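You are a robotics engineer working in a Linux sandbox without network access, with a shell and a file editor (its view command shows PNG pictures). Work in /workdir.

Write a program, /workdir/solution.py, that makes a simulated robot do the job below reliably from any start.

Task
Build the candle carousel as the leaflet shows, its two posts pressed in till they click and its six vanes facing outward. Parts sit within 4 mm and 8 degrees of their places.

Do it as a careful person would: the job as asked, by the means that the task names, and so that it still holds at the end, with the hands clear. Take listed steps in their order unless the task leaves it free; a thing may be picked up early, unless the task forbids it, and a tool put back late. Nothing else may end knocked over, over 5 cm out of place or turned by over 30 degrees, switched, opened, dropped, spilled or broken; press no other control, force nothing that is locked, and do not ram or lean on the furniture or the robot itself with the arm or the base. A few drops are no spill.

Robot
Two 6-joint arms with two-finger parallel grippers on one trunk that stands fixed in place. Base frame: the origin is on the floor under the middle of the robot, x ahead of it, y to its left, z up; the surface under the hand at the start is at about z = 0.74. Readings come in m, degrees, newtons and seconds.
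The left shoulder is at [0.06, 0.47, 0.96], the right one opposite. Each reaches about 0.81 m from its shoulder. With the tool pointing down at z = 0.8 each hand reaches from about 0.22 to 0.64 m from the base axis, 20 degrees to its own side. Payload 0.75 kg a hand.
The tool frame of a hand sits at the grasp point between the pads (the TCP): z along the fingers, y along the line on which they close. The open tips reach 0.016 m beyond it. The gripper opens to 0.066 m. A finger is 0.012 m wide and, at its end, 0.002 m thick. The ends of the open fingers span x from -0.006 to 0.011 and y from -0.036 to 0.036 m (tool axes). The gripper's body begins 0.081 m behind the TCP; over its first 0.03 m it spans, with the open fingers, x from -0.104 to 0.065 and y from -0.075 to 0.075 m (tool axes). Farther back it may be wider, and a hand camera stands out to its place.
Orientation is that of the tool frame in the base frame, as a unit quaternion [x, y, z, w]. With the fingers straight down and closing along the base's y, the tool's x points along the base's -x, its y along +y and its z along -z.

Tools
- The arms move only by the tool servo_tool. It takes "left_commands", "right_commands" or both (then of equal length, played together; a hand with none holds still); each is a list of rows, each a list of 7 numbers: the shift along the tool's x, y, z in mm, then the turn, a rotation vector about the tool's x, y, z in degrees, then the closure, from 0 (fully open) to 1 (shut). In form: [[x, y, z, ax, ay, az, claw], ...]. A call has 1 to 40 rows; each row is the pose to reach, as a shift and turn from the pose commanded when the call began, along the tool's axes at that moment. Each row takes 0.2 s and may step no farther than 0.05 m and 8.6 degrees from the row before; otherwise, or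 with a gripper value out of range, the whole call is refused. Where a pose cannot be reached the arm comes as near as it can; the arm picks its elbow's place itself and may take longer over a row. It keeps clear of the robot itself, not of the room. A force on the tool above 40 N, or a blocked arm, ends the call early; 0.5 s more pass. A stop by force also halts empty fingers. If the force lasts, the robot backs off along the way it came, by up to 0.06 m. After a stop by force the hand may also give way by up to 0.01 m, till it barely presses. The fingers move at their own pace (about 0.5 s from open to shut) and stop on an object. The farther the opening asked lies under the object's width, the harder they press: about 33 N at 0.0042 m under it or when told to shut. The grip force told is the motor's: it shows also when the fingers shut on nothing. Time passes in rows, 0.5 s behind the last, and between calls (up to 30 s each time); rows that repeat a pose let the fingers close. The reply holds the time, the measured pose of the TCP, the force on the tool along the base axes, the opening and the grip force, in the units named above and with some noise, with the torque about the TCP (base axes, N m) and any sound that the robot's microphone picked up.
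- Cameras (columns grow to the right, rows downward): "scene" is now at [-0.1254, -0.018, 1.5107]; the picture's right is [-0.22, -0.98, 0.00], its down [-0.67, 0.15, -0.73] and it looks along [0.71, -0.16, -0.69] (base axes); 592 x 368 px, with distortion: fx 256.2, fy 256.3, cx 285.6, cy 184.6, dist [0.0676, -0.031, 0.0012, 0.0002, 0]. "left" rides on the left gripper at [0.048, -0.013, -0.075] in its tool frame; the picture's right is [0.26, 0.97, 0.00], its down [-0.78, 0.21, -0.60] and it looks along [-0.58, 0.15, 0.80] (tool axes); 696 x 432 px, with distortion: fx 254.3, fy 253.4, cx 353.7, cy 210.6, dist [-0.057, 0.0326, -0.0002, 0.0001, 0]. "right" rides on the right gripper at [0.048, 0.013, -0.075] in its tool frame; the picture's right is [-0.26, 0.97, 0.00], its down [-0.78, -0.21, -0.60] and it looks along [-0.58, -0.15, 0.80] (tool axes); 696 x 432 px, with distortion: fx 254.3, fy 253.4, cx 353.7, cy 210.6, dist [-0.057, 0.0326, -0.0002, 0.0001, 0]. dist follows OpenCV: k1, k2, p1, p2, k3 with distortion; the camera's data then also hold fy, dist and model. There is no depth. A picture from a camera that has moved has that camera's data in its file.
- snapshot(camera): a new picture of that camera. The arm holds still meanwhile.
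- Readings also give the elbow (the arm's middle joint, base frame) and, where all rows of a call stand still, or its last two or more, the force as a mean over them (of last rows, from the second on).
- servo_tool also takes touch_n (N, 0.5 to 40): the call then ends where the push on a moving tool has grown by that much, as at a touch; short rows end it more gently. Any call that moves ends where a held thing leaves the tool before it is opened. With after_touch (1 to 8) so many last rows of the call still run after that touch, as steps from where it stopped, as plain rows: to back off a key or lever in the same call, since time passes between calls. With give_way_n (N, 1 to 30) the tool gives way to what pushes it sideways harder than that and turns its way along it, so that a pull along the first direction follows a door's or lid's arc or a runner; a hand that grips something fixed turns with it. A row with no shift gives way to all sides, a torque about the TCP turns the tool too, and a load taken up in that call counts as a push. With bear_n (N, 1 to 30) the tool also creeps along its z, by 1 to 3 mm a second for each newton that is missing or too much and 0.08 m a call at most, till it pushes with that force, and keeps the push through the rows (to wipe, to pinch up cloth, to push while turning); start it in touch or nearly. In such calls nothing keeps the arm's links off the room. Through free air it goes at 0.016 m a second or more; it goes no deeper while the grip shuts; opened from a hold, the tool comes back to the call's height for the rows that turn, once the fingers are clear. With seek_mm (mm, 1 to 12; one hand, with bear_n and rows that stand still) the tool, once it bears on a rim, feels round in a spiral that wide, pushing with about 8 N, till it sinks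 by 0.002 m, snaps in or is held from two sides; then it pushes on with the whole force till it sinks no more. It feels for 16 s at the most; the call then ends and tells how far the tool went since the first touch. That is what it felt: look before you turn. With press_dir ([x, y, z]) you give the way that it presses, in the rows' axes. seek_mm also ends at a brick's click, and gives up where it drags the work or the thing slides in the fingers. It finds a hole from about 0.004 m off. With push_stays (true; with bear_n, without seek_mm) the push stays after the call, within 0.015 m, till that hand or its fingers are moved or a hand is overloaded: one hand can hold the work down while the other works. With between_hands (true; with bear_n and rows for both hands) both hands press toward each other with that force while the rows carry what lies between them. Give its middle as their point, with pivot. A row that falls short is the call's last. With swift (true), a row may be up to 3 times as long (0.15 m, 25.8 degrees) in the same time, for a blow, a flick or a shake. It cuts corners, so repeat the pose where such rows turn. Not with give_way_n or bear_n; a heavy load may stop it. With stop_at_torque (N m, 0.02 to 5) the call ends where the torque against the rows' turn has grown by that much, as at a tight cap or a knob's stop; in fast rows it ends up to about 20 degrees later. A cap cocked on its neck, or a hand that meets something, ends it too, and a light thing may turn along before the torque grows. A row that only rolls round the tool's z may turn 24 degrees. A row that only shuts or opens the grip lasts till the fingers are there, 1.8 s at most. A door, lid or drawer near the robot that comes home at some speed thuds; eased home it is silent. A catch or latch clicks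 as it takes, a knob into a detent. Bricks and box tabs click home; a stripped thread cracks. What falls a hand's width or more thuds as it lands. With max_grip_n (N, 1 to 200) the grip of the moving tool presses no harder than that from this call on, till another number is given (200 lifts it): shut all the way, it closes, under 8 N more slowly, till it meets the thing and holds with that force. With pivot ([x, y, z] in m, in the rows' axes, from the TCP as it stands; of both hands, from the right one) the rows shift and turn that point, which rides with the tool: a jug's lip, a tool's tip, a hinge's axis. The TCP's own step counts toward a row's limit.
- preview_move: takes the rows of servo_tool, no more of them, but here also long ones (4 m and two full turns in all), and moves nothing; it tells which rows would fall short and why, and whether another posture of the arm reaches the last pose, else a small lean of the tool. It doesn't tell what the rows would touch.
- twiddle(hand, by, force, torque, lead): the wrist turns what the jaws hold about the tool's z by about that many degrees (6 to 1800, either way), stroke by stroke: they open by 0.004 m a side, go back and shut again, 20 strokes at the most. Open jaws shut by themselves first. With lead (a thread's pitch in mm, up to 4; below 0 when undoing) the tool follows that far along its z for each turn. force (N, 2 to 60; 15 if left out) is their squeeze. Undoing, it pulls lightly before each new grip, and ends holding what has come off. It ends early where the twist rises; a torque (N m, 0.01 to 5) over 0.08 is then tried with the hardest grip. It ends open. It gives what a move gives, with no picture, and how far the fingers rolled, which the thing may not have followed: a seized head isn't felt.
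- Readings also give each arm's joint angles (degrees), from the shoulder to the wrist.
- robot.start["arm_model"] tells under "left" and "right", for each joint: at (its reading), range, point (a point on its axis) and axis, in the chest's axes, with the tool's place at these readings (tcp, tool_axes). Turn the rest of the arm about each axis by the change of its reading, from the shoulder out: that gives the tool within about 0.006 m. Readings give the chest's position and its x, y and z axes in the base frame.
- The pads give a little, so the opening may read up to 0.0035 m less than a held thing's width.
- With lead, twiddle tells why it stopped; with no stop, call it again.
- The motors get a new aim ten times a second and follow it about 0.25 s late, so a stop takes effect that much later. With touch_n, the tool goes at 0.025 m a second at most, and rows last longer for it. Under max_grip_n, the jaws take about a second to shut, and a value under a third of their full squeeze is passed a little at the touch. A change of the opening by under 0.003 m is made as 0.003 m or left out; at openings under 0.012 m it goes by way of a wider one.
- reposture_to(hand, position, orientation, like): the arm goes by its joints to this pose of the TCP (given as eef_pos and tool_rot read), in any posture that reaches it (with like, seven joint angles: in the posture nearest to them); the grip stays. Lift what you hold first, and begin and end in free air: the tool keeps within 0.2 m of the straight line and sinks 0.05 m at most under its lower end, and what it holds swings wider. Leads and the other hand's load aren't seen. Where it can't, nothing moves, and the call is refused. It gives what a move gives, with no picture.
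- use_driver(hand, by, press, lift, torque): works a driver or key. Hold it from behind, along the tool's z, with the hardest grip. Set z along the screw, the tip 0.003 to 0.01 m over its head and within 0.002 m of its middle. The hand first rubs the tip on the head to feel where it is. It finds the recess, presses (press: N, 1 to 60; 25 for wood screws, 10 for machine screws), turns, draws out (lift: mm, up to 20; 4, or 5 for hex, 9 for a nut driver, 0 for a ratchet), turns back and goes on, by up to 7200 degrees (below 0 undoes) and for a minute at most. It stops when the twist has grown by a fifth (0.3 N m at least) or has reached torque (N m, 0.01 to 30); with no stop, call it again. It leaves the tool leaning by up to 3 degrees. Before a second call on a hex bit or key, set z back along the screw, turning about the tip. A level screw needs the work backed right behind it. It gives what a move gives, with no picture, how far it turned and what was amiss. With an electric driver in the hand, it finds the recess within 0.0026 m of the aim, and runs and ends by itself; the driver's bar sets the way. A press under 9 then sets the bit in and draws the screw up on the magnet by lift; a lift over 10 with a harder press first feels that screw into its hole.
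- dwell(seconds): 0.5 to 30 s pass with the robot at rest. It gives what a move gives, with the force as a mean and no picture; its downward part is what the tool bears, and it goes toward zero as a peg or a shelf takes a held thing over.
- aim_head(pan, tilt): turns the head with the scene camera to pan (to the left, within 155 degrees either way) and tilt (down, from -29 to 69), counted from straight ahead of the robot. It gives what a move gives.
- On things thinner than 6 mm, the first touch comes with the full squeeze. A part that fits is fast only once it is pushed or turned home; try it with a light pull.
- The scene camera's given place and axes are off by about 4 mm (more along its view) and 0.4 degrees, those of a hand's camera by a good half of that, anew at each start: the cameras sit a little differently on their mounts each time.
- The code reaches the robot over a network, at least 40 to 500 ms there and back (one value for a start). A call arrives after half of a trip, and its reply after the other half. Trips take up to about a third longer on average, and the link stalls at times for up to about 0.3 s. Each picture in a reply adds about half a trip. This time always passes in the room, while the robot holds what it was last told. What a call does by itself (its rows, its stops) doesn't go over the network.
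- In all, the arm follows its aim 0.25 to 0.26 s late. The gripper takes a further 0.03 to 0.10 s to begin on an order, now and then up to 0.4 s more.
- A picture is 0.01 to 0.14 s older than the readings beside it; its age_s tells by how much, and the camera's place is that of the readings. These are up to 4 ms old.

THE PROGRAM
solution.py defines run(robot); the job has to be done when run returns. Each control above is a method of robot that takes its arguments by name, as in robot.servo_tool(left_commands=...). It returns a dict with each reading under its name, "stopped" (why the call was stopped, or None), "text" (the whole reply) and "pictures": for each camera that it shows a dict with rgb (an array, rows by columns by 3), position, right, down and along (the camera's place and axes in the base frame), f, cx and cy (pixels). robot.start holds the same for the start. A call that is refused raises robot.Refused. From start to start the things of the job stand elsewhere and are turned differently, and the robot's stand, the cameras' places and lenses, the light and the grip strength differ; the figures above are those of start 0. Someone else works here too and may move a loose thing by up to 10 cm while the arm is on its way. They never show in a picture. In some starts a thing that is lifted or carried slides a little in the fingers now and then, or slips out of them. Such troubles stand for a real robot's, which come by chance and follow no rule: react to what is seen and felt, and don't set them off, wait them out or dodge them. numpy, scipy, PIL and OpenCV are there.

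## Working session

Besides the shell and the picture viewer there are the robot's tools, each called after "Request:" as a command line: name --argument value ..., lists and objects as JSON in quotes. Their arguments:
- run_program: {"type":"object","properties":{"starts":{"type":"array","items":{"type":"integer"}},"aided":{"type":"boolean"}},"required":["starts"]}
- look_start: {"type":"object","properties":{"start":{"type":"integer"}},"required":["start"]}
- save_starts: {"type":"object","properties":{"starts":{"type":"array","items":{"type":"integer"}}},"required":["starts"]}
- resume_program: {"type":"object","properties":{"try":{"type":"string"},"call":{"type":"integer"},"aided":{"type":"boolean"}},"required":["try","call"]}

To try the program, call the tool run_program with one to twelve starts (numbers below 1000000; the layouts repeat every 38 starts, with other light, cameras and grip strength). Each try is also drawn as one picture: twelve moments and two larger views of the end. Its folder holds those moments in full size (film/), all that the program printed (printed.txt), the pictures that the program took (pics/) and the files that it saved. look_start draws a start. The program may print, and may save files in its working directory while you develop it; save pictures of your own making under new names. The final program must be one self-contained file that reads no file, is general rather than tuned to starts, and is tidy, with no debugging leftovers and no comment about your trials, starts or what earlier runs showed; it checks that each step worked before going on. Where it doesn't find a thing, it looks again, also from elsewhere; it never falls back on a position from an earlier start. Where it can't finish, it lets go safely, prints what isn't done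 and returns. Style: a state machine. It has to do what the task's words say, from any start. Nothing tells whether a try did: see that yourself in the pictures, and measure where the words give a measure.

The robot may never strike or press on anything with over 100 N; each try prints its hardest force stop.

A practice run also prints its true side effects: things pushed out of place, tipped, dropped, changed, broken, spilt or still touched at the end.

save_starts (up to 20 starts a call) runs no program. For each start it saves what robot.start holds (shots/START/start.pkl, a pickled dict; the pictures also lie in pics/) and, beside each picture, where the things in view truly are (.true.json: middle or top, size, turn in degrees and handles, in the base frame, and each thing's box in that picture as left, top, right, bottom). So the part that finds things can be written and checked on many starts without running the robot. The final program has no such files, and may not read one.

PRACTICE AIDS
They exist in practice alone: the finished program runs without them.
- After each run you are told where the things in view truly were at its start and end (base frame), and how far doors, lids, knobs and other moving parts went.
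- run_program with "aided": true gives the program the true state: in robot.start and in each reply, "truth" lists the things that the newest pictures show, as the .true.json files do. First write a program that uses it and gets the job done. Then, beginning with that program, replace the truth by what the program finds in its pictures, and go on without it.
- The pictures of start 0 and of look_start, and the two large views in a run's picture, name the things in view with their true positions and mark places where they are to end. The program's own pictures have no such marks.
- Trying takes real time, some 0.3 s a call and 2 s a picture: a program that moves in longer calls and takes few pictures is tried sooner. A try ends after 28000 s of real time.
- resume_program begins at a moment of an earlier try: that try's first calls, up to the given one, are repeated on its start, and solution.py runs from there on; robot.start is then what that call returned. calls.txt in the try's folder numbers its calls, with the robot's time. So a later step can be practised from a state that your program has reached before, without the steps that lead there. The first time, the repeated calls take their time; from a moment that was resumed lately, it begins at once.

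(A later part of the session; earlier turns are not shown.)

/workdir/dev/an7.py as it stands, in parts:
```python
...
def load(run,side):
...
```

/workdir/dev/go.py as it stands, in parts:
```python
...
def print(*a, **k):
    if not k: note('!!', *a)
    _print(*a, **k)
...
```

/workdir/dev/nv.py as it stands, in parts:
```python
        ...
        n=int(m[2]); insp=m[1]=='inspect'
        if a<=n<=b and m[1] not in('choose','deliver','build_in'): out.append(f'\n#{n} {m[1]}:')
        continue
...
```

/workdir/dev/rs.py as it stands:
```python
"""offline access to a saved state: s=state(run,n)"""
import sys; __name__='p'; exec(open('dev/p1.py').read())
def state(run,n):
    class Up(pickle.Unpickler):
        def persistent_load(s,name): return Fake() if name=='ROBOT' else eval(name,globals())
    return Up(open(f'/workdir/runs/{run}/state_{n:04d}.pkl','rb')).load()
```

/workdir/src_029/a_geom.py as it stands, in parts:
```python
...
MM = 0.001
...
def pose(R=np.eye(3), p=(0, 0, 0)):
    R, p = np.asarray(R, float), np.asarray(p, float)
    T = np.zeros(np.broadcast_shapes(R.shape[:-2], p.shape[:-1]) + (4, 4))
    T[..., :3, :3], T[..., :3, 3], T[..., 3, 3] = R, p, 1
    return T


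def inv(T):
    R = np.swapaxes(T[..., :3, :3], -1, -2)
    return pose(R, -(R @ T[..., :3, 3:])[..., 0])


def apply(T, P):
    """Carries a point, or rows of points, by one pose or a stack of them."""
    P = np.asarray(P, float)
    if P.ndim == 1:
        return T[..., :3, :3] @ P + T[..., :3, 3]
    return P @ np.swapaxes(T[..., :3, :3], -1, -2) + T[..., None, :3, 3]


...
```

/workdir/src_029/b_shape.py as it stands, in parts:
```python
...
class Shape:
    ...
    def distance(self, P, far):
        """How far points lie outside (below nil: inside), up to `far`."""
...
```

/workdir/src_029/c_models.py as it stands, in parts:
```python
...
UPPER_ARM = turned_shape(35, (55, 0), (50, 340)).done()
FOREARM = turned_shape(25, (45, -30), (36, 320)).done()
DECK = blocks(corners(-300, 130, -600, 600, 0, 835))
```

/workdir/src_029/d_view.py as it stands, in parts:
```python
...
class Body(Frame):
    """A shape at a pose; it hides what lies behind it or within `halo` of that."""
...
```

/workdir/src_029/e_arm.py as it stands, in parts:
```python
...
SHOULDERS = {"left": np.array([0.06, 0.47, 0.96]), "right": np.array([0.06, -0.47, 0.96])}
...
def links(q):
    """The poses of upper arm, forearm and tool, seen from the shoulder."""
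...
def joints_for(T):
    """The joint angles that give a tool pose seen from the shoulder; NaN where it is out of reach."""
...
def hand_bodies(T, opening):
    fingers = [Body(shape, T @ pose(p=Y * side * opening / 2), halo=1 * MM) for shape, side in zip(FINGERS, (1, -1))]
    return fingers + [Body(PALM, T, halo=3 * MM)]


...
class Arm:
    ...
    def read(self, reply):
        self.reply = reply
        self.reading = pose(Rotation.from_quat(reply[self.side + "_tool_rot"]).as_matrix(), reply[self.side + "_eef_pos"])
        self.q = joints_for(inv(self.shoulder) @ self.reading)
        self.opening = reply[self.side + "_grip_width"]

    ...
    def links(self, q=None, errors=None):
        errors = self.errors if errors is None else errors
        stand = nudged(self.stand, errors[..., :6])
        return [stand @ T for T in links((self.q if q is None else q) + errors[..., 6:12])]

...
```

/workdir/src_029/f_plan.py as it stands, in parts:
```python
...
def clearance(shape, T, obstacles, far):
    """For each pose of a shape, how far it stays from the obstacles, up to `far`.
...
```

```bash
cd /workdir && cat dev/q1.py dev/s1.py dev/ov.py dev/lp.py; ls runs/029_start40 | grep -v state_ | head
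```

```text
import pickle,glob,numpy as np,re
np.set_printoptions(precision=1,suppress=True,linewidth=200)
for f in sorted(glob.glob('/workdir/runs/029*/log.pkl')):
    L=pickle.load(open(f,'rb'))['calls']; last=None
    for n,name,kw,out in L:
        t=[l for l in out['text'].split('\n') if 'out of reach' in l]
        if t:
            side='left' if 'left_commands' in kw else 'right'
            msg=re.sub(r'row \d+','',t[0].split('can:')[1])[:150]
            q=np.array(out[side+'_joint angles'])
            if last is not None and np.abs(q-last).max()<3: continue
            last=q
            print(f.split('/')[3][4:],n,side,q,np.array(out[side+'_eef_pos'])*1000,msg)
"""s1.py RUN N kind : replays the stock search with the pictures of a run up to call N"""
exec(open('dev/ov.py').read())
def stock(run,n0,n,kinds):
    s=state(run,n); S=shots(run)[0]; views=[view_of(run,k) for k in sorted(S) if n0<k<=n]
    s.parts=[p for p in s.parts if p.kind not in kinds or p.seat]
    if n0<10: s.kit.shape=KIT
    return s,views
if sys.argv[0].endswith('s1.py'):
    run,n0,n=sys.argv[1],int(sys.argv[2]),int(sys.argv[3]); kinds=sys.argv[4].split(',')
    s,views=stock(run,n0,n,kinds+sys.argv[5:]); spots=grid((0.24,0.04),(0.42,0.04),(0,1)); spots=spots[LEAFLET.distance(spots+Z*0.015,0.01)>0]
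    J=s.judge
    def judge(kind,T,views,doubt):
        m,p=J(kind,T,views,doubt)
        if m>.35: print('  ',kind,(T[:3,3]/MM).round(),'->',(p.T[:3,3]/MM).round(1),p.T[:3,2].round(2),'%.2f'%m)
        return m,p
    s.judge=judge
    for kind in kinds: print(kind,s.search(kind,views,spots),[np.rint(p.T[:3,3]/MM).tolist() for p in s.parts if p.kind==kind])
"""ov.py RUN KIND N1 N2..: crops round the nearest part of a kind, raw and with the program's estimate (after that picture)"""
exec(open('dev/rs.py').read())
def shots(run):
    L=pickle.load(open(f'runs/{run}/log.pkl','rb')); ns=[n for n,name,kw,o in L['calls'] if name=='snapshot']
    files=sorted(glob.glob(f'runs/{run}/pics/*.png'),key=lambda f:int(os.path.basename(f).split('_')[0]))[-len(ns):]
    return L['shots'],dict(zip(ns,files))
def view_of(run,n,cache={}):
    if run not in cache: cache[run]=shots(run)
    S,F=cache[run]; s=S[n]; meta=json.load(open(F[n][:-4]+'.json')) if os.path.exists(F[n][:-4]+'.json') else {}
    first=json.load(open(sorted(glob.glob(f"runs/{run}/pics/*_{s['side']}.json"))[0])); pic={**first,**meta,'rgb':cv2.imread(F[n])[...,::-1]}
    v=View(pic,s['T']); v.screens=[Body([*FINGERS,PALM,UPPER_ARM,FOREARM,DECK][k],T,halo=h) for k,T,h in s['screens']]; v.n=n
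    later=[m for m in sorted(S) if m>n+1]; v.before=s['parts']; v.after=S[later[0]]['parts'] if later else s['parts']; v.info=s
    return v
def crop(v,part,others=(),size=230,marks=True):
    c,d=v.project(apply(part.T,part.shape.middle)); r=int(np.clip(1.15*part.shape.radius*v.f[0]/d,20,200))
    return cv2.resize(overlay(v,[part] if marks else [],others,s=size/2/r,crop=(c,r)),(size,size))
if sys.argv[0].endswith('ov.py'):
    run,kind=sys.argv[1:3]; ims=[]
    for n in map(int,sys.argv[3:]):
        v=view_of(run,n); p=Part(kind,min((T for k,T in v.before if k==kind),key=lambda T:norm(T[:3,3]-v.T[:3,3])))
        ims+=[crop(v,p,marks=False),crop(v,p)]; cv2.putText(ims[-1],str(n),(3,14),0,.5,(255,0,255))
    mont(ims,'pics/m.png',6)
"""lp.py RUN N1 N2 ... [-c cols] [-s scale]: the program's pictures at those call numbers, turned upright"""
import sys,glob,os,pickle,cv2,numpy as np
sys.path.insert(0,'/workdir/dev'); from mont import mont
a=sys.argv[1:]; opt=lambda k,d:(lambda i:(float(a[i+1]),a.__delitem__(slice(i,i+2)))[0])(a.index(k)) if k in a else d
cols=int(opt('-c',2)); sc=opt('-s',.9); run=a[0]
ns=[n for n,name,kw,o in pickle.load(open(f'runs/{run}/log.pkl','rb'))['calls'] if name=='snapshot']
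files=[f for f in sorted(glob.glob(f'runs/{run}/pics/*.png'),key=lambda f:int(os.path.basename(f).split('_')[0]))][-len(ns):]
if len(a)==1: print([(n,os.path.basename(f).split('_')[1][0]) for n,f in zip(ns,files)]); sys.exit()
ims=[]
for n in map(int,a[1:]):
    k=int(np.argmin(np.abs(np.array(ns)-n))); im=cv2.resize(cv2.imread(files[k])[::-1,::-1],None,fx=sc,fy=sc,interpolation=cv2.INTER_AREA); cv2.putText(im,f'{ns[k]} {os.path.basename(files[k])}',(3,14),0,.5,(255,0,255)); ims.append(im)
mont(ims,'pics/m.png',cols)
calls.txt
film
film.png
log.pkl
notes.txt
pics
printed.txt
solution.py
```

```bash
cd /workdir && export OMP_NUM_THREADS=1 && python dev/q1.py | cut -c1-260; for r in 027 028; do sed "s/029\*/$r*/" dev/q1.py > /tmp/q.py; python /tmp/q.py | cut -c1-260; done
```

```text
start38 36 right [ 82.3 -76.1   0.  156.3 -38.5  92.7  -7.7] [ 188.1 -450.8  985.3]   (: the arm would meet the robot's body; short by 0.011 m and 3.0 degrees)
start41 893 right [  53.8   30.8    0.   149.9  -80.3   61.5 -147.8] [ 300.1 -435.3  792.4]   (: the arm would meet the robot's body; short by 0.013 m and 4.0 degrees)
start41 899 right [  59.3   22.6    0.   150.1  -73.9   64.  -152.3] [ 295.1 -411.4  823.3]   (: the arm would meet the robot's body; short by 0.026 m and 2.0 degrees)
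start43 445 right [ 30.8 -79.5   0.  142.8   0.3 109.    6.9] [  68.8 -463.7 1010.3]   (: the arm would meet the robot's body; short by 0.031 m and 2.0 degrees)
start43 472 right [ 34.1 -79.8   0.  144.5   0.5 107.3  10.8] [  71.  -460.7 1001.8]   (: the arm would meet the robot's body; short by 0.022 m and 2.0 degrees)
start55 1593 right [ 74.1  34.7   0.   95.7 -34.1  63.9 -32. ] [271.6 -94.4 808.4]   (: the arm would meet the robot's body; short by 0.003 m and 3.0 degrees)
start55 1627 right [ 75.6  36.2   0.   93.8 -36.2  66.   -7.9] [269.7 -87.1 809.2]   (: the arm would meet the robot's body; short by 0.001 m and 4.0 degrees)
start55 1629 right [ 75.7  36.2   0.   94.3 -37.   65.4  -2.1] [270.1 -87.8 808. ]   (: the arm would meet the robot's body; short by 0.001 m and 4.0 degrees)
start55 1652 right [ 76.2  34.7   0.   96.3 -38.8  64.   11.1] [269.4 -88.7 812.9]   (: the arm would meet the robot's body; short by 0.003 m and 4.0 degrees)
start55 1675 right [ 76.4  34.3   0.   96.9 -39.2  63.4  15.1] [268.8 -88.5 813.8]   (: the arm would meet the robot's body; short by 0.005 m and 2.0 degrees)
start55 1676 right [ 76.6  34.2   0.   97.  -39.4  63.5  18.4] [267.8 -88.7 814.3]   (: the arm would meet the robot's body; short by 0.002 m and 4.0 degrees)
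start55 1699 right [ 76.8  33.7   0.   97.9 -40.1  63.1  21.5] [266.9 -89.3 815.5]   (: the arm would meet the robot's body; short by 0.001 m and 5.0 degrees)
start55 1722 right [ 77.3  33.2   0.   98.7 -40.2  62.9  24.6] [263.2 -90.7 816. ]   (: the arm would meet the robot's body; short by 0.001 m and 3.0 degrees)
start57 34 right [ 97.2 -61.6   0.  156.7 -39.9  90.   12.2] [ 181.  -404.5  975.5]   (: the arm would meet the robot's body; short by 0.004 m and 2.0 degrees)
start57 1951 right [  9.3 -64.4   0.  116.3   1.1  95.6  -6.8] [ 156.7 -450.4 1159.9]   (: the arm can't take that pose from this posture; short by 0.027 m and 4.0 degrees)
start57 1955 right [ 73.5 -70.6   0.  110.6   3.8 125.4 -64.1] [  43.7 -486.4 1152.5]   (: joint 5 at its end (1 is at the shoulder); short by 0.008 m and 5.0 degrees)
start57 1964 right [ 77.2 -71.4   0.  110.8   4.5 125.5 -64.5] [  42.4 -490.1 1151.3]   (: joint 5 at its end (1 is at the shoulder); short by 0.003 m and 2.0 degrees)
start57 1974 right [ 80.5 -72.    0.  112.    4.8 125.6 -65.7] [  42.6 -492.3 1145.9]   (: joint 5 at its end (1 is at the shoulder); short by 0.006 m and 4.0 degrees)
start69 1309 right [ 40.9 -33.6   0.   58.2  35.1 104.3 -42.2] [  86.9 -299.3 1404.7]   (: the arm can't take that pose from this posture; short by 0.007 m and 1.0 degrees)
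start90 354 right [ 78.   31.2   0.  103.3 -45.6  41.1  79.9] [248.  -36.3 804.2]   (: the arm would meet the robot's body; short by 0.006 m and 0.0 degrees)
start10 208 left [ 70.2  54.5   0.   63.  -27.   72.  -67.5] [318.    8.1 769.3]   (: the arm would meet the robot's body; short by 0.004 m and 0.0 degrees)
```

```bash
cd /workdir && export OMP_NUM_THREADS=1 && ls runs/029_start55/film | head -20; cat > /tmp/a.py <<'EOF'
exec(open('dev/rs.py').read())
for run,ns in (('029_start55',(1593,1627,1652,1722)),('029_start90',(354,)),('027_start10',(208,)),('029_start41',(893,899)),('029_start43',(445,)),('029_start38',(36,)),('029_start57',(34,))):
    L=pickle.load(open(f'runs/{run}/log.pkl','rb'))['calls']
    for n,name,kw,out in L:
        if n in ns:
            side='left' if 'left_commands' in kw else 'right'; oth='right' if side=='left' else 'left'
            B={}
            for sd in (side,oth):
                T=pose(Rotation.from_quat(out[sd+'_tool_rot']).as_matrix(),out[sd+'_eef_pos']); sh=pose(p=SHOULDERS[sd]); q=joints_for(inv(sh)@T)
                up,fo,to=[sh@t for t in links(q)]
                B[sd]=hand_bodies(to,out[sd+'_grip_width'])+[Body(UPPER_ARM,up),Body(FOREARM,fo)]
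            print(run,n,side,[l for l in out['text'].split('\n') if 'out of reach' in l][0][:200])
            for nm,b in zip(('f1','f2','palm','upper','fore'),B[side]):
                P=apply(b.T,b.shape.skin); i=P[:,0].argmin(); j=P[:,2].argmin()
                print('   ',nm,'minx',(P[i]/MM).round(),'minz',(P[j]/MM).round(),'deck %.0f'%(DECK.distance(P,.3).min()/MM),'other %.0f'%(clearance(b.shape,b.T[None],B[oth],.3)[0]/MM), 'own upper %.0f'%(clearance(b.shape,b.T[None],B[side][3:4],.3)[0]/MM))
EOF
python /tmp/a.py
```

```text
00_0s.png
01_82s.png
02_224s.png
03_442s.png
04_836s.png
05_1147s.png
06_1414s.png
07_1931s.png
08_2632s.png
09_3250s.png
10_3803s.png
11_4278s.png
029_start55 1593 right right hand out of reach, approached as far as the arm can: row 15 (row 15: the arm would meet the robot's body; short by 0.003 m and 3.0 degrees)
    f1 minx [193. -79. 856.] minz [ 267. -104.  790.] deck 63 other 300 own upper 281
    f2 minx [238. -43. 868.] minz [286. -89. 795.] deck 108 other 300 own upper 300
    palm minx [134. -26. 967.] minz [165.  -7. 830.] deck 30 other 300 own upper 204
    upper minx [   6. -465.  970.] minz [  71. -433.  921.] deck 86 other 300 own upper -0
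    fore minx [  70. -276. 1183.] minz [181. -47. 938.] deck 104 other 300 own upper -40
029_start55 1627 right right hand out of reach, approached as far as the arm can: row 5 (row 5: the arm would meet the robot's body; short by 0.001 m and 4.0 degrees)
    f1 minx [192. -53. 849.] minz [266. -92. 789.] deck 62 other 300 own upper 290
    f2 minx [243. -36. 872.] minz [287. -85. 799.] deck 113 other 300 own upper 299
    palm minx [133.   0. 959.] minz [161. -56. 829.] deck 25 other 300 own upper 213
    upper minx [   6. -466.  970.] minz [  69. -434.  919.] deck 84 other 300 own upper -0
    fore minx [  66. -271. 1177.] minz [171. -37. 934.] deck 99 other 300 own upper -39
029_start55 1652 right right hand out of reach, approached as far as the arm can: row 9 (row 9: the arm would meet the robot's body; short by 0.003 m and 4.0 degrees)
    f1 minx [191. -87. 861.] minz [267. -90. 792.] deck 61 other 300 own upper 299
    f2 minx [241. -86. 892.] minz [288. -89. 805.] deck 116 other 300 own upper 296
    palm minx [128. -63. 979.] minz [168. -38. 828.] deck 28 other 300 own upper 210
    upper minx [   6. -467.  970.] minz [  69. -433.  921.] deck 86 other 300 own upper -0
    fore minx [  63. -276. 1184.] minz [164. -45. 936.] deck 101 other 300 own upper -41
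029_start55 1722 right right hand out of reach, approached as far as the arm can: row 2 (row 2: the arm would meet the robot's body; short by 0.001 m and 3.0 degrees)
    f1 minx [182. -83. 859.] minz [262. -89. 795.] deck 54 other 300 own upper 300
    f2 minx [229. -93. 893.] minz [282. -93. 809.] deck 110 other 300 own upper 290
    palm minx [114. -63. 975.] minz [169. -27. 831.] deck 21 other 300 own upper 206
    upper minx [   6. -468.  970.] minz [  69. -432.  921.] deck 86 other 300 own upper -0
    fore minx [  58. -281. 1189.] minz [154. -52. 937.] deck 102 other 300 own upper -43
029_start90 354 right right hand out of reach, approached as far as the arm can: row 17 (row 17: the arm would meet the robot's body; short by 0.006 m and 0.0 degrees)
    f1 minx [173. -17. 856.] minz [243. -25. 784.] deck 45 other 300 own upper 300
    f2 minx [204. -72. 867.] minz [257. -50. 789.] deck 74 other 300 own upper 300
    palm minx [102. -48. 968.] minz [154. -53. 827.] deck 18 other 300 own upper 211
    upper minx [   6. -469.  970.] minz [  68. -430.  923.] deck 88 other 300 own upper -0
    fore minx [  54. -288. 1198.] minz [145. -69. 935.] deck 100 other 300 own upper -46
027_start10 208 left left hand out of reach, approached as far as the arm can: row 5 (row 5: the arm would meet the robot's body; short by 0.004 m and 0.0 degrees)
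    f1 minx [283. -45. 829.] minz [332.  -7. 753.] deck 153 other 300 own upper 288
    f2 minx [244.  17. 831.] minz [311.  26. 754.] deck 114 other 300 own upper 254
    palm minx [177. -54. 842.] minz [218. -84. 803.] deck 47 other 300 own upper 196
    upper minx [  8. 457. 973.] minz [ 68. 449. 910.] deck 75 other 300 own upper -0
    fore minx [ 103.  223. 1090.] minz [245. -44. 907.] deck 123 other 300 own upper -47
029_start41 893 right right hand out of reach, approached as far as the arm can: row 31 (row 31: the arm would meet the robot's body; short by 0.013 m and 4.0 degrees)
    f1 minx [ 263. -393.  857.] minz [ 320. -436.  784.] deck 133 other 300 own upper 180
    f2 minx [ 216. -418.  830.] minz [ 300. -446.  773.] deck 86 other 300 own upper 155
    palm minx [ 141. -336.  908.] minz [ 243. -361.  765.] deck 28 other 300 own upper 81
    upper minx [  10. -458.  978.] minz [  84. -437.  923.] deck 88 other 300 own upper -0
    fore minx [ 137. -300. 1217.] minz [ 200. -279.  867.] deck 32 other 300 own upper -47
029_start41 899 right right hand out of reach, approached as far as the arm can: row 3 (row 3: the arm would meet the robot's body; short by 0.026 m and 2.0 degrees)
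    f1 minx [ 263. -368.  894.] minz [ 324. -406.  823.] deck 135 other 300 own upper 176
    f2 minx [ 200. -402.  851.] minz [ 287. -426.  797.] deck 70 other 300 own upper 134
    palm minx [ 128. -320.  934.] minz [ 238. -337.  796.] deck 38 other 300 own upper 69
    upper minx [   7. -465.  975.] minz [  83. -431.  929.] deck 94 other 300 own upper -0
    fore minx [ 100. -326. 1241.] minz [ 150. -319.  892.] deck 57 other 300 own upper -47
029_start43 445 right right hand out of reach, approached as far as the arm can: row 10 (row 10: the arm would meet the robot's body; short by 0.031 m and 2.0 degrees)
    f1 minx [  14. -420. 1060.] minz [  50. -435.  994.] deck 159 other 300 own upper -15
    f2 minx [  55. -513. 1058.] minz [  78. -498.  993.] deck 158 other 300 own upper -14
    palm minx [ -11. -471. 1095.] minz [  14. -519. 1070.] deck 235 other 300 own upper 32
    upper minx [  24. -446.  994.] minz [  83. -456.  912.] deck 77 other 283 own upper -0
    fore minx [   9. -464. 1198.] minz [ 301. -326. 1057.] deck 252 other 292 own upper -45
029_start38 36 right right hand out of reach, approached as far as the arm can: row 23 (row 23: the arm would meet the robot's body; short by 0.011 m and 3.0 degrees)
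    f1 minx [  88. -465. 1007.] minz [ 171. -456.  951.] deck 116 other 300 own upper -4
    f2 minx [ 167. -473. 1071.] minz [ 223. -461.  993.] deck 178 other 300 own upper 95
    palm minx [  27. -479. 1131.] minz [  78. -465.  997.] deck 162 other 300 own upper -11
    upper minx [ -36. -767. 1105.] minz [  56. -493.  910.] deck 75 other 300 own upper -0
    fore minx [ -30. -766. 1085.] minz [  15. -765. 1041.] deck 222 other 300 own upper -47
029_start57 34 right right hand out of reach, approached as far as the arm can: row 13 (row 13: the arm would meet the robot's body; short by 0.004 m and 2.0 degrees)
    f1 minx [  81. -421.  995.] minz [ 164. -410.  940.] deck 105 other 300 own upper 12
    f2 minx [ 159. -427. 1061.] minz [ 216. -414.  984.] deck 167 other 300 own upper 86
    palm minx [  17. -435. 1118.] minz [  71. -421.  985.] deck 150 other 300 own upper 8
    upper minx [   5. -477.  960.] minz [  64. -505.  918.] deck 83 other 300 own upper -0
    fore minx [  14. -392. 1126.] minz [  50. -391. 1090.] deck 255 other 300 own upper -47
```

View /workdir/runs/029_start55/film.png

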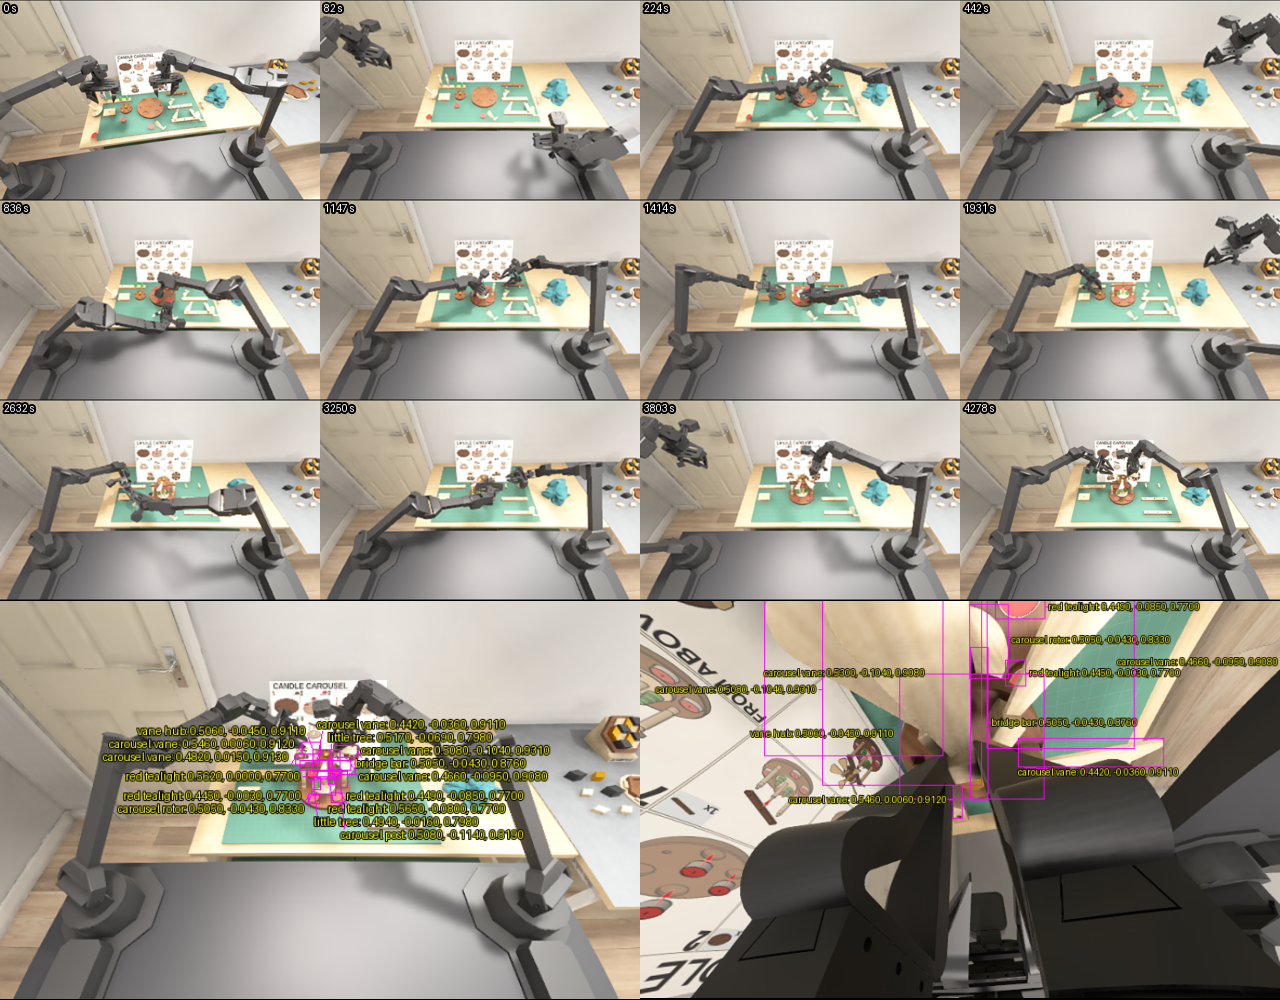

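```bash
cd /workdir && export OMP_NUM_THREADS=1 && cat > dev/st.py <<'EOF'
"""st.py PREFIX: pecks per insertion and troubles, by kind"""
import glob,re,sys,collections
P=collections.defaultdict(list); TR=collections.Counter()
for f in sorted(glob.glob(f'/workdir/runs/{sys.argv[1]}*/notes.txt')):
    kind=None; n=0; st=None; bad=None
    for l in open(f):
        if l.startswith('fetch'): kind=l.split()[1]
        if l.startswith('  peck'): n+=1
        if l.startswith('!!'): bad=l[3:].strip(); TR[re.sub(r'left|right','*',bad)[:70]]+=1
        if l.startswith('=='):
            if st=='build_in': P[kind].append(f'{n}{"x" if bad else ""}')
            st=l.split()[1]; n=0; bad=None
for k,v in P.items(): print(k,' '.join(v))
for k,v in TR.most_common(): print(v,k)
EOF
python dev/st.py 029; ls start0 start0/pics; python -c "
import json;d=json.load(open('shots/0/pics/000_scene.true.json'));print(str(d)[:1500])"
```

```text
tealight 3 4 3 4x 5 5 4 2 2 2 5 3 3 3 2 3 3 4 3 3 13x 2 3 4x 6 3 4x 3 4 3 3 2 3 3 3 3 4 2 4 2 3 3 5x
post 2 4 3 4 2 2 5 9 3 2 4 2 5 3 3 7x 2x 6 2 3 10
rotor 4 2 2 3x 0x 0x 4 2 3 3 2
tree 7 3 12x 0x 4 4x 13x 6 5x 4x 3x 3 2 5x 0x 3 13x 7x 4 13x 6 6 5 3x 13x 3 4 3 13x 6x 2 11
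bridge 5x 27x 8 24x 9 5 10 5 21x 9 9 24x 9
hub 13x 0x 3 0x 13x 13x 3 2 13x 13x 13x 3 5 13x 3 2 4
vane 1 4 5 3 3 3 3 2 6 3 3 2 3 4 2 2 5x 2 4 3 3 3 4x 5x 3 3x 6x 2 3 4x 3x 4 4x 5x 7 7x 3x 4 6x 6x 3x 10 5 2 3 5 2 2 5 3 3 2 3 3 3 3 2 5 3 7x 5
14 build_in: the * arm is at the end of its reach
10 click: a post did not click
8 inspect: the * arm fell short
7 build_in: a hub does not find its way in
7 align: no hand can turn the rotor
7 deliver: the * arm fell short
7 fetch: a vane is not where it was
6 The carousel is built.
6 make_way: no hand reaches a tealight
5 build_in: a tree does not find its way in
5 build_in: a vane does not sit in its place
4 fetch: a tealight is not where it was
3 build_in: a bridge does not find its way in
3 build_in: a tree does not sit in its place
3 set_down: a post had to be * on the mat
3 fetch: the fingers missed a vane
2 fetch: the * arm fell short
2 fetch: a rotor is not where it was
2 build_in: the * arm fell short
2 fetch: the * hand does not get to a vane
2 build_in: a vane did not stay where it was put
2 build_in: a post cannot be made out in the fingers
1 build_in: a tealight does not sit in its place
1 build_in: a hub cannot be made out in the fingers
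1 build_in: the * arm was stopped: stopped in row 7 (* hand): the held t
1 mend: a hub slipped from the fingers
1 examine: a tree had to be * on the mat
1 build_in: a rotor does not sit in its place
1 build_in: a tealight does not find its way in
1 align: the * hand does not get to a tree
1 build_in: a vane sticks on its way in
1 build_in: a vane cannot be made out in the fingers
1 build_in: a vane does not find its way in
1 build_in: the * arm was stopped: stopped in row 8 (* hand): the force 
1 build_in: the * arm was stopped: stopped in row 6 (* hand): the force 
1 align: the fingers missed a tree
1 build_in: a bridge cannot be made out in the fingers
1 set_down: a bridge had to be * on the mat
1 seek: the * arm fell short
1 fetch: the fingers missed a tealight
1 build_in: a tealight did not stay where it was put
1 fetch: the * hand does not get to a post
start0:
pics

start0/pics:
000_left.json
000_left.png
000_right.json
000_right.png
000_scene.json
000_scene.png
{'time_s': 0.0, 'things': [{'name': 'red tealight', 'centre': [0.34, -0.117, 0.757], 'size': [0.038, 0.038, 0.016], 'yaw': -122.0, 'tilt': 0, 'foot_top_z': [0.749, 0.765], 'box': [280, 245, 291, 257]}, {'name': 'red tealight', 'centre': [0.314, 0.007, 0.757], 'size': [0.038, 0.038, 0.016], 'yaw': -6.0, 'tilt': 0, 'foot_top_z': [0.749, 0.765], 'box': [243, 258, 256, 272]}, {'name': 'red tealight', 'centre': [0.34, 0.222, 0.757], 'size': [0.038, 0.038, 0.016], 'yaw': -90.0, 'tilt': 0, 'foot_top_z': [0.749, 0.765], 'box': [172, 265, 186, 279]}, {'name': 'red tealight', 'centre': [0.338, 0.283, 0.757], 'size': [0.038, 0.038, 0.016], 'yaw': -96.0, 'tilt': 0, 'foot_top_z': [0.749, 0.765], 'box': [149, 270, 165, 285]}, {'name': 'carousel rotor', 'centre': [0.492, 0.284, 0.829], 'size': [0.086, 0.086, 0.16], 'yaw':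 26.0, 'tilt': 0, 'foot_top_z': [0.749, 0.909], 'box': [148, 210, 177, 245]}, {'name': 'little tree', 'centre': [0.58, 0.157, 0.784], 'size': [0.024, 0.024, 0.052], 'yaw': -90.0, 'tilt': 0, 'foot_top_z': [0.758, 0.81], 'box': [198, 201, 205, 212]}, {'name': 'little tree', 'centre': [0.58, 0.107, 0.784], 'size': [0.024, 0.024, 0.052], 'yaw': -90.0, 'tilt': 0, 'foot_top_z': [0.758, 0.81], 'box': [212, 199, 219, 209]}, {'name': 'bridge bar', 'centre': [0.59, -0.283, 0.765], 'size': [0.17, 0.024, 0.009], 'yaw': -90.0, 'tilt': 0, 'foot_top_z': [0.761, 0.77], 'box': [291, 185, 333, 196]}, {'name': 'vane hub', 'centre': [0.439, 0.127, 0.768], 'size': [0.086, 0.085, 0.038], 'yaw': 
```

View /workdir/start0/pics/000_scene.png

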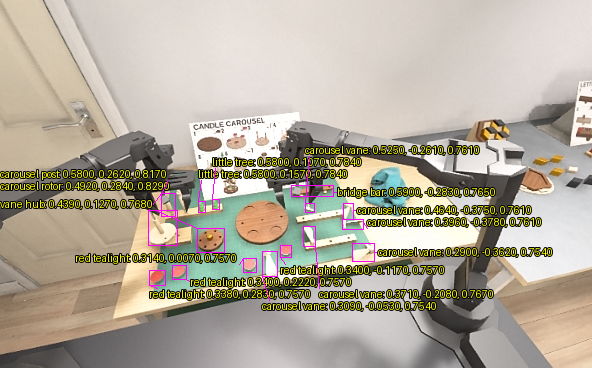

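```bash
cd /workdir && cat > /tmp/b.py <<'EOF'
import glob,re,sys
kind=sys.argv[1]
for f in sorted(glob.glob(f'/workdir/runs/{sys.argv[2]}*/notes.txt')):
    k=None; st=None; buf=[]; n0=0
    for l in open(f):
        if l.startswith('fetch'): k=l.split()[1]
        if l.startswith('=='):
            if st=='build_in' and k==kind:
                out=''
                for b in buf:
                    g=re.findall(r'\[[^\]]*\]',b); r=lambda s:' '.join('%.1f'%float(x) for x in re.findall(r'-?\d+\.?\d*(?:e-?\d+)?',s))
                    if b.startswith('  peck'): out+=' ['+r(g[0])+']'+('^' if ' 3.5' in b[:16] else '')
                    elif b.startswith('    coax'): out+=' c['+r(g[0])+']'
                    elif b.startswith('!!'): out+=' !!'+b[13:40].strip()
                print(f.split('/')[3][9:],n0,out)
            st=l.split()[1]; buf=[]; n0=l.split()[2]
        else: buf.append(l)
EOF
python /tmp/b.py tree 029 | cut -c1-330; python /tmp/b.py hub 029 | cut -c1-330
```

```text
38 n=581  [-4.3 2.8 1.7]^ [0.8 -1.1 3.0]^ [3.5 2.3 -0.2] [1.7 -2.7 1.1] [-0.2 -0.6 0.2] [-0.9 -2.1 0.6] [1.8 2.8 -3.6]
38 n=664  [-0.9 -2.8 6.7]^ [-0.2 1.1 2.5]^ [-0.3 -0.9 -2.8]
40 n=383  [-0.9 -0.8 3.7]^ [-0.8 9.5 0.7]^ [0.7 6.3 -1.2] [2.2 7.0 -0.5] [-0.3 4.0 0.5] [0.3 -0.3 0.4] [-1.3 3.2 0.5] [-1.0 4.0 0.6] [0.1 3.2 0.6] [-3.4 2.0 1.3] [-2.7 2.6 0.6] [-3.5 3.3 5.3] !!the left arm is at the end
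40 n=591  !!the left arm is at the end
40 n=639  [0.7 2.0 3.5]^ [-0.0 -0.8 4.4]^ [2.9 -0.2 -1.9] c[1.2 -0.8 -1.3] c[-0.2 -1.8 -0.2] [-0.4 -0.2 -4.0]
40 n=704  [1.4 -0.1 4.1]^ [0.4 -0.5 3.1]^ [-0.1 -0.1 -1.6] c[-3.1 4.2 -8.6] [-2.6 1.5 -7.0] !!a tree does not sit in its
40 n=747  [1.0 -0.0 5.0]^ [1.4 0.5 4.5]^ [2.7 -2.5 -0.2] [-4.1 8.8 -0.3] [4.7 0.6 0.5] [3.6 2.1 -0.1] [0.5 0.4 -0.7] [1.4 0.8 0.1] [1.7 -1.7 -0.8] c[1.2 -2.2 -1.5] c[-0.0 4.8 -1.1] [0.7 -0.6 -0.8] c[-1.2 4.2 -1.8] [2.0 1.2 0.4] [-0.3 -2.9 -0.5] [0.9 5.3 2.4] !!a tree does not find its wa
40 n=822  [4.1 1.0 5.3]^ [-0.5 -0.8 0.5]^ [3.0 2.3 2.7] [-1.6 5.3 -8.2] [-1.6 6.5 -3.5] [-0.9 1.6 -8.5]
41 n=442  [1.9 -1.8 6.5]^ [-0.7 -1.2 5.1]^ [3.4 -0.0 1.1] [2.2 -0.6 0.7] [5.2 1.9 0.3] !!the left arm is at the end
41 n=475  [-1.7 0.6 3.2]^ [0.6 -1.5 5.4]^ [3.2 -0.8 1.9] [4.3 3.1 0.3] !!the left arm is at the end
41 n=543  [0.4 0.5 3.1]^ [-0.4 -0.7 0.7] [3.9 4.6 0.7] !!the left arm is at the end
41 n=621  [0.8 -1.3 3.5]^ [-0.2 -0.5 3.2]^ [-0.2 0.1 -3.9]
41 n=681  [-0.8 0.2 2.0]^ [-0.6 -0.5 -3.6]
55 n=669  [-0.7 4.0 -0.6]^ [-0.2 1.4 -0.6] [2.1 8.2 -0.9] [-1.7 8.0 -0.9] [-3.7 7.6 -0.9] !!the left arm is at the end
55 n=743  !!the left arm is at the end
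55 n=810  [-0.3 -1.5 1.7]^ [1.3 1.1 4.6]^ [0.6 -0.6 -1.7] c[0.1 -0.3 -6.3]
55 n=873  [-1.0 1.6 1.9]^ [0.5 3.0 0.6]^ [5.5 2.8 -0.5] [-2.4 -3.6 -1.2] [2.6 0.8 1.2] [-0.9 7.0 -1.4] [-5.6 -7.9 -0.6] [-2.2 6.2 -0.8] [-0.9 5.3 0.3] [-7.2 -14.7 0.5] [0.5 9.8 -0.8] [-1.7 -7.3 0.4] [-0.2 -5.0 0.6] !!a tree does not find its wa
55 n=938  [1.5 0.1 3.4]^ [2.4 0.1 5.8]^ [0.3 -1.5 0.1] [0.6 -1.5 -0.4] [0.5 -1.2 -0.6] [0.8 0.8 -0.8] c[0.8 0.3 -1.2] c[0.6 0.1 -1.2] [0.5 0.3 -1.3] c[-0.2 0.1 -6.3] !!a tree does not sit in its
55 n=1006  [-1.5 -1.9 2.2]^ [-1.1 -3.2 0.6]^ [-2.4 -5.2 -2.9] [-0.3 -0.7 -5.4]
57 n=589  [-0.5 -0.2 4.0]^ [2.4 8.3 -4.1] [1.7 -0.9 -0.6] [1.3 4.9 -1.3] [2.7 -9.0 -0.3] [-2.1 6.8 0.2] [-0.8 0.5 0.5] [0.1 3.1 0.5] [0.3 -10.0 3.3] [-2.3 -2.0 0.7] [-1.9 4.7 0.5] [-1.1 3.3 0.6] [-1.1 0.1 0.5] !!a tree does not find its wa
57 n=656  [1.5 -1.8 5.6]^ [-0.8 0.7 2.6]^ [2.1 -4.5 0.8] [-0.0 4.6 0.4] [-0.3 3.9 0.4] [0.1 3.4 -6.2]
57 n=732  [-0.8 1.5 2.7]^ [-0.9 0.3 1.8]^ [0.6 1.0 -0.5] [2.5 -4.7 1.3] [1.6 0.5 -1.2] c[5.0 6.2 -5.0] [0.2 0.7 -2.1] c[0.3 1.1 -6.0]
69 n=424  [1.4 1.2 4.3]^ [-0.8 -5.4 4.8]^ [1.4 -1.8 0.1] [0.5 -1.1 -0.8] [-0.2 -0.2 -2.5]
69 n=491  [-1.0 2.2 2.0]^ [0.6 0.2 3.6]^ [-0.4 -0.1 -2.8] !!a tree does not sit in its
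69 n=532  [-0.1 0.8 2.5]^ [-1.3 -9.5 -4.3] [-3.2 -4.8 -1.9] [-4.6 -8.1 0.6] [9.0 10.3 0.3] [-5.1 -9.3 1.0] [-0.4 2.2 5.7] [0.4 -1.1 -0.9] c[-0.4 -1.1 -0.0] [3.9 8.8 1.1] [-0.4 1.7 -0.8] c[-1.2 -0.7 -0.3] [-1.7 -2.2 -0.1] [-0.5 -0.7 -0.4] [-0.6 -0.1 -0.7] !!a tree does not find its wa
69 n=604  [1.3 3.5 4.6]^ [0.5 -2.4 0.8]^ [-0.7 -1.1 -6.0]
84 n=590  [0.6 0.8 -0.8]^ [1.0 5.2 -0.6] [0.5 -2.3 -0.3] [0.1 -1.4 -3.9]
84 n=653  [2.1 4.9 3.2]^ [0.3 0.5 5.7]^ [-1.4 -1.2 -5.3]
90 n=684  [0.9 -2.3 13.6]^ [0.8 -2.6 13.4]^ [7.5 -3.5 12.2] [5.9 6.9 -0.9] [6.1 3.2 -0.1] [4.5 2.2 0.7] [4.2 1.3 1.3] [3.7 0.2 1.5] [2.8 -1.2 1.6] [3.4 3.1 1.6] [-2.0 9.2 1.3] [-3.5 8.6 1.6] [-5.1 1.6 1.6] !!a tree does not find its wa
90 n=750  [0.4 -0.5 3.5]^ [0.7 -1.0 0.0] [0.9 -3.0 0.1] [0.6 -0.9 -0.1] [-0.9 4.3 0.1] [-7.2 12.2 -0.0] !!the left arm is at the end
90 n=824  [0.1 0.8 1.6]^ [-0.5 0.6 -6.2]
90 n=875  [-1.9 0.7 2.4]^ [-0.7 -1.2 3.4]^ [2.6 4.6 -5.0] [-2.7 -3.7 -1.6] [4.1 10.2 -1.2] [-4.7 -9.9 -1.2] [-3.1 -0.7 -2.3] [6.2 3.8 -0.9] [-2.8 -4.1 -2.9] [5.6 4.9 -1.6] [-0.2 -0.2 -2.4] c[-0.3 -0.2 -6.0]
38 n=1017  [2.8 -0.4 5.1]^ [1.5 -0.0 5.8]^ [1.2 0.3 0.7] [0.6 -1.9 0.8] [1.0 -1.8 1.9] [2.3 0.1 1.1] [0.5 2.2 0.7] [-0.7 -0.6 2.1] [1.5 1.9 0.8] [0.9 3.3 0.8] [-2.8 1.7 0.7] [-0.4 -0.3 0.7] [-0.4 -6.4 0.6] !!a hub does not find its way
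38 n=1082  !!a hub cannot be made out in
38 n=1126  [0.7 0.4 2.4]^ [1.5 -3.4 3.0] [0.2 -0.2 -7.6]
40 n=1127  !!the left arm was stopped: s
40 n=1169  [-1.2 -0.8 2.5]^ [-1.4 -0.8 3.6]^ [3.6 4.5 -3.8] [3.4 -4.8 0.3] [0.4 -1.3 0.4] [-0.7 -0.1 0.4] [0.8 2.3 0.1] [-0.4 2.4 0.5] [1.4 0.8 0.3] [0.5 -5.2 0.4] [0.2 -1.5 0.9] [0.7 -0.2 0.5] [0.7 -1.2 0.4] !!a hub does not find its way
40 n=1232  [1.1 0.1 3.2]^ [-1.3 0.1 2.1]^ [3.4 -6.1 2.4] [-0.5 -0.1 0.5] [-1.9 -1.9 0.6] [0.2 0.9 0.1] [3.2 1.9 0.2] [3.5 -0.8 0.1] [-0.8 -3.1 0.6] [3.6 -0.6 2.5] [0.2 -4.5 2.1] [1.8 -5.4 1.1] [-1.1 0.7 0.6] !!a hub does not find its way
40 n=1317  [-0.9 1.3 4.6]^ [0.4 0.5 3.2]^ [-0.5 -0.5 -4.8]
41 n=775  [0.2 -0.7 2.5]^ [-0.0 0.4 -1.6] c[-0.1 1.1 -7.2]
55 n=1146  [0.2 -2.9 7.6]^ [-2.0 -1.5 6.5]^ [-2.0 -3.8 0.8] [2.7 -4.5 5.3] [0.8 -1.3 0.6] [0.8 -0.8 0.6] [-0.8 -0.3 4.1] [-0.6 -1.6 0.1] [0.8 -1.8 1.3] [1.8 -0.7 2.2] [2.2 -2.0 1.0] [2.4 -3.3 0.6] [-1.4 -2.6 0.3] !!a hub does not find its way
55 n=1214  [0.1 -3.0 5.1]^ [-1.3 0.3 1.9]^ [0.8 0.7 0.5] [2.2 -0.6 0.6] [1.1 2.0 1.8] [2.4 -1.5 1.0] [0.9 0.7 0.4] [0.5 -1.3 1.5] [1.0 1.5 2.3] [1.1 0.3 -0.2] [-0.1 1.0 -0.2] [1.7 -2.2 0.9] [2.5 -0.8 -0.1] !!a hub does not find its way
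55 n=1321  [-1.0 0.2 3.1]^ [0.4 -2.0 7.8]^ [-1.4 -1.7 -0.4] [-0.6 -0.7 -0.3] [-0.2 -3.0 1.0] [3.3 -8.6 8.4] [-4.8 -2.3 -0.3] [-1.7 1.5 -0.4] [0.5 0.4 -0.2] [-2.4 -1.5 -0.3] [1.9 0.1 -0.2] [1.7 0.7 -0.4] [4.0 -2.7 1.5] !!a hub does not find its way
55 n=1389  [-1.1 -1.7 1.9]^ [0.8 1.0 -0.7]^ [-0.7 -1.1 -0.9] c[-0.5 -0.9 -6.0]
57 n=880  [1.3 1.9 4.2]^ [0.6 -0.1 3.1]^ [1.5 -0.8 1.5] [0.9 -0.0 1.9] [-0.3 -0.6 -1.7] c[-0.3 0.6 -8.3]
69 n=958  [0.6 -0.3 2.6]^ [2.8 -5.0 1.6] [1.6 2.1 1.5] [-0.8 -3.9 3.9] [3.6 1.1 1.0] [0.3 1.0 0.8] [0.2 -1.9 1.0] [0.4 0.9 1.1] [0.1 -4.1 1.2] [-2.5 -1.4 1.0] [0.0 1.3 0.9] [-1.1 2.0 0.9] [-2.0 0.3 0.9] !!a hub does not find its way
69 n=1024  [1.0 -0.8 4.7]^ [1.2 0.9 0.5]^ [-0.6 -0.4 -4.8]
84 n=762  [-0.1 -0.4 3.6]^ [0.1 0.1 -4.2]
90 n=1176  [1.6 -0.7 1.8]^ [0.5 -0.3 1.8]^ [-7.5 2.8 0.8] [-0.2 -0.3 -4.7]
```

```bash
cd /workdir && export OMP_NUM_THREADS=1 && python dev/nv.py 029_start69 491 531 -v | cut -c1-220; python dev/nv.py 029_start40 704 746 -v | cut -c1-220; python dev/nv.py 029_start55 938 1005 -v | tail -22 | cut -c1-220
```

```text
deliver 0.3 inf
 above right [-0.2 0.1 0 0.2 -0.4 0] 0.8 [1.9 -3.6 -1.3] [2.2 0.6 -173.5]
 peck 0 3.5 [-1 2.2 2] [-0.2 0.1 0 0.2 -0.4 0] 0.8 [1.9 -3.6 -1.3] [2.2 0.6 -173.5]
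 peck 1 3.5 [0.6 0.2 3.6] [-0.2 0.1 0 0.2 -0.4 0] 0.8 [1.9 -3.6 -1.3] [2.2 0.6 -173.5]
 peck 2 -3.5 [-0.4 -0.1 -2.8] [0.1 -0.1 -0.2 0.2 0.3 -0.1] 0.8 [2 -3.7 -1.3] [3 0.1 -172.4]
 push [-1.5 -3.2 -2] [-0.8 -1.1 11.2] [-1.7 -0.1 0.8 -0.1 -2.7 -0.1] 0.7 [1.8 -3.4 -1.2] [1.4 0.3 175.3]
 rests [0.3 0 -0.7 0.7 -3.6 0.1] 0.7 138 [-28.1 -4.6 21.6] [-3.6 0.5 57.2] base (np.float64(0.9), 213) [1.9 -3.4 0 0 0.1 -1.3]
 seated tree [0.4 7.2 -2 -6.8 0.6 -160.9]
!! build_in: a tree does not sit in its place
#517 mend:
#519 fetch:
fetch tree right 0.9 [-28.1 -4.6 21.6] [1.6 0.4 32.3] [0.3 0.1 -0.9] [0.4 0.1 -0.9]
 sees tree [-0.16 -0.08 -0.10 0.21 1.1 0] 0.77 71
 at 12 [3.5 -1.4 -0.2]
 at 12 [0.6 -0.3 0.2]
 sees tree [0.80 0.23 -0.33 -0.21 -0.70 -0.01] 0.71 69
 at 0 [-2.1 0.6 -1.6]
 closed 12mm [0.9 1.1 2.3 0.6 0.5 -0.2]
 holds 0.71 12mm [2.5 0.62 34.8] [0.32 0.12 -0.94]

deliver 0.3 inf
 above right [-0.3 0.1 -1 -0.1 -0.7 0] 0.8 [0.4 0.4 0.2] [1.6 2.9 -151]
 peck 0 3.5 [1.4 -0.1 4.1] [-0.3 0.1 -1 -0.1 -0.7 0] 0.8 [0.4 0.4 0.2] [1.6 2.9 -151]
 peck 1 3.5 [0.4 -0.5 3.1] [-0.3 0.1 -1 -0.1 -0.7 0] 0.8 [0.4 0.4 0.2] [1.6 2.9 -151]
 peck 2 -3.5 [-0.1 -0.1 -1.6] [-0.1 0.1 -0.5 -0.2 -0.5 0.1] 0.8 [0.3 0.4 0.2] [2.6 2.9 -149.7]
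 coax [-3.1 4.2 -8.6] [-0.1 0 0.1 0 -0.1 0] 0.8 [0.2 0.5 0.3] [0.1 1.4 -145.4]
 peck 3 -3.5 [-2.6 1.5 -7] [0.2 0 0 0 0.3 0] 0.8 [0.3 0.6 0.3] [1.3 1.8 -145.9]
 rests [-0.1 0.1 -3 2.6 -1.4 0] 0.7 141 [-25.9 -14.3 22.5] [-0.9 -1.5 57.3] base (np.float64(0.8), 163) [0.1 0.3 0.3 0 0 0.2]
 seated tree [0.7 -2.7 -4 -5.9 -2 -178.9]
!! build_in: a tree does not sit in its place
#732 mend:
#735 fetch:
fetch tree right 0.8 [-25.9 -14.3 22.5] [2.4 -0.7 20.7] [0.5 -0.1 -0.9] [0.5 0.2 -0.8]
 sees tree [0.64 0.06 -0.35 0.25 -0.74 -0.01] 0.82 69
 at 12 [2 0.3 0.4]
 sees tree [0.67 0.54 -0.33 0.27 0.48 0.03] 0.78 69
 at 0 [-1 -0.8 -1.4]
 closed 17mm [0.2 -0.7 1.5 -0.3 -0.2 -0.5]
 holds 0.75 17mm [2.3 -0.67 23.1] [0.45 -0.13 -0.88]
 peck 0 3.5 [1.5 0.1 3.4] [-0.1 0.3 -0.6 -0.2 0.3 0.2] 0.8 [8 9.2 3] [-2.2 -2.1 143.6]
 peck 1 3.5 [2.4 0.1 5.8] [-0.1 0.3 -0.6 -0.2 0.3 0.2] 0.8 [8 9.2 3] [-2.2 -2.1 143.6]
 peck 2 -3.5 [0.3 -1.5 0.1] [1.6 -0.1 -1.6 0.1 3.8 -0.1] 0.7 [8 9.2 3.1] [-3.7 -0.5 144.8]
 peck 3 -3.5 [0.6 -1.5 -0.4] [0.2 0 -0.2 0 0.5 0] 0.8 [8.1 9.3 3] [-3.4 0.1 144.5]
 peck 4 -3.5 [0.5 -1.2 -0.6] [-1 0.3 1.6 -0.2 -2.4 0.2] 0.7 [8.1 9.2 3.1] [-1.4 -1 141.1]
 peck 5 -3.5 [0.8 0.8 -0.8] [-1.3 0 1 -0.1 -3.2 0.1] 0.7 [8 9.1 3.2] [-0.1 1.2 141.9]
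 coax [0.8 0.3 -1.2] [1.1 0.1 -1 -0.2 2.5 0.2] 0.7 [8 9.2 3.1] [0.3 0.3 142.7]
 coax [0.6 0.1 -1.2] [1.1 0.1 -1.2 -0.1 2.9 0.1] 0.8 [8.1 9.1 3.1] [0.1 -1.1 143.3]
 peck 6 -3.5 [0.5 0.3 -1.3] [-0.1 -0.1 -0.2 0 -0.1 0] 0.8 [8.1 9.2 3.1] [0.5 -1.1 143.9]
 coax [-0.2 0.1 -6.3] [-0.1 -0.1 0.4 0 -0.6 0] 0.8 [8.1 9.2 3.1] [-1.3 0.9 142.6]
 rests [0.5 -0.3 0.2 -1.4 -0.1 0] 0.8 186 [-15 27.2 23] [-0.1 0.1 57.3] base (np.float64(0.8), 156) [8.1 9.3 0.3 0 0 3.1]
 seated tree [-0.8 -7.6 -0.5 -0.3 0.1 -149.1]
!! build_in: a tree does not sit in its place
#991 mend:
#994 fetch:
fetch tree right 1.8 [-15 27.2 23] [2.4 -0.7 20.7] [0.5 -0.1 -0.9] [0.5 -0.1 -0.9]
 sees tree [1.2 -0.48 -0.32 -0.44 -1.5 0.01] 0.77 73
 at 12 [-0.6 1 1.2]
 sees tree [1.1 -0.18 -0.27 -0.11 -0.66 0] 0.67 75
 at 0 [0.7 -0.2 -0.3]
 closed 17mm [-1.1 0.6 0.4 0 0.6 0.3]
 holds 0.67 17mm [2.3 -0.32 23.1] [0.41 -0.13 -0.90]
```

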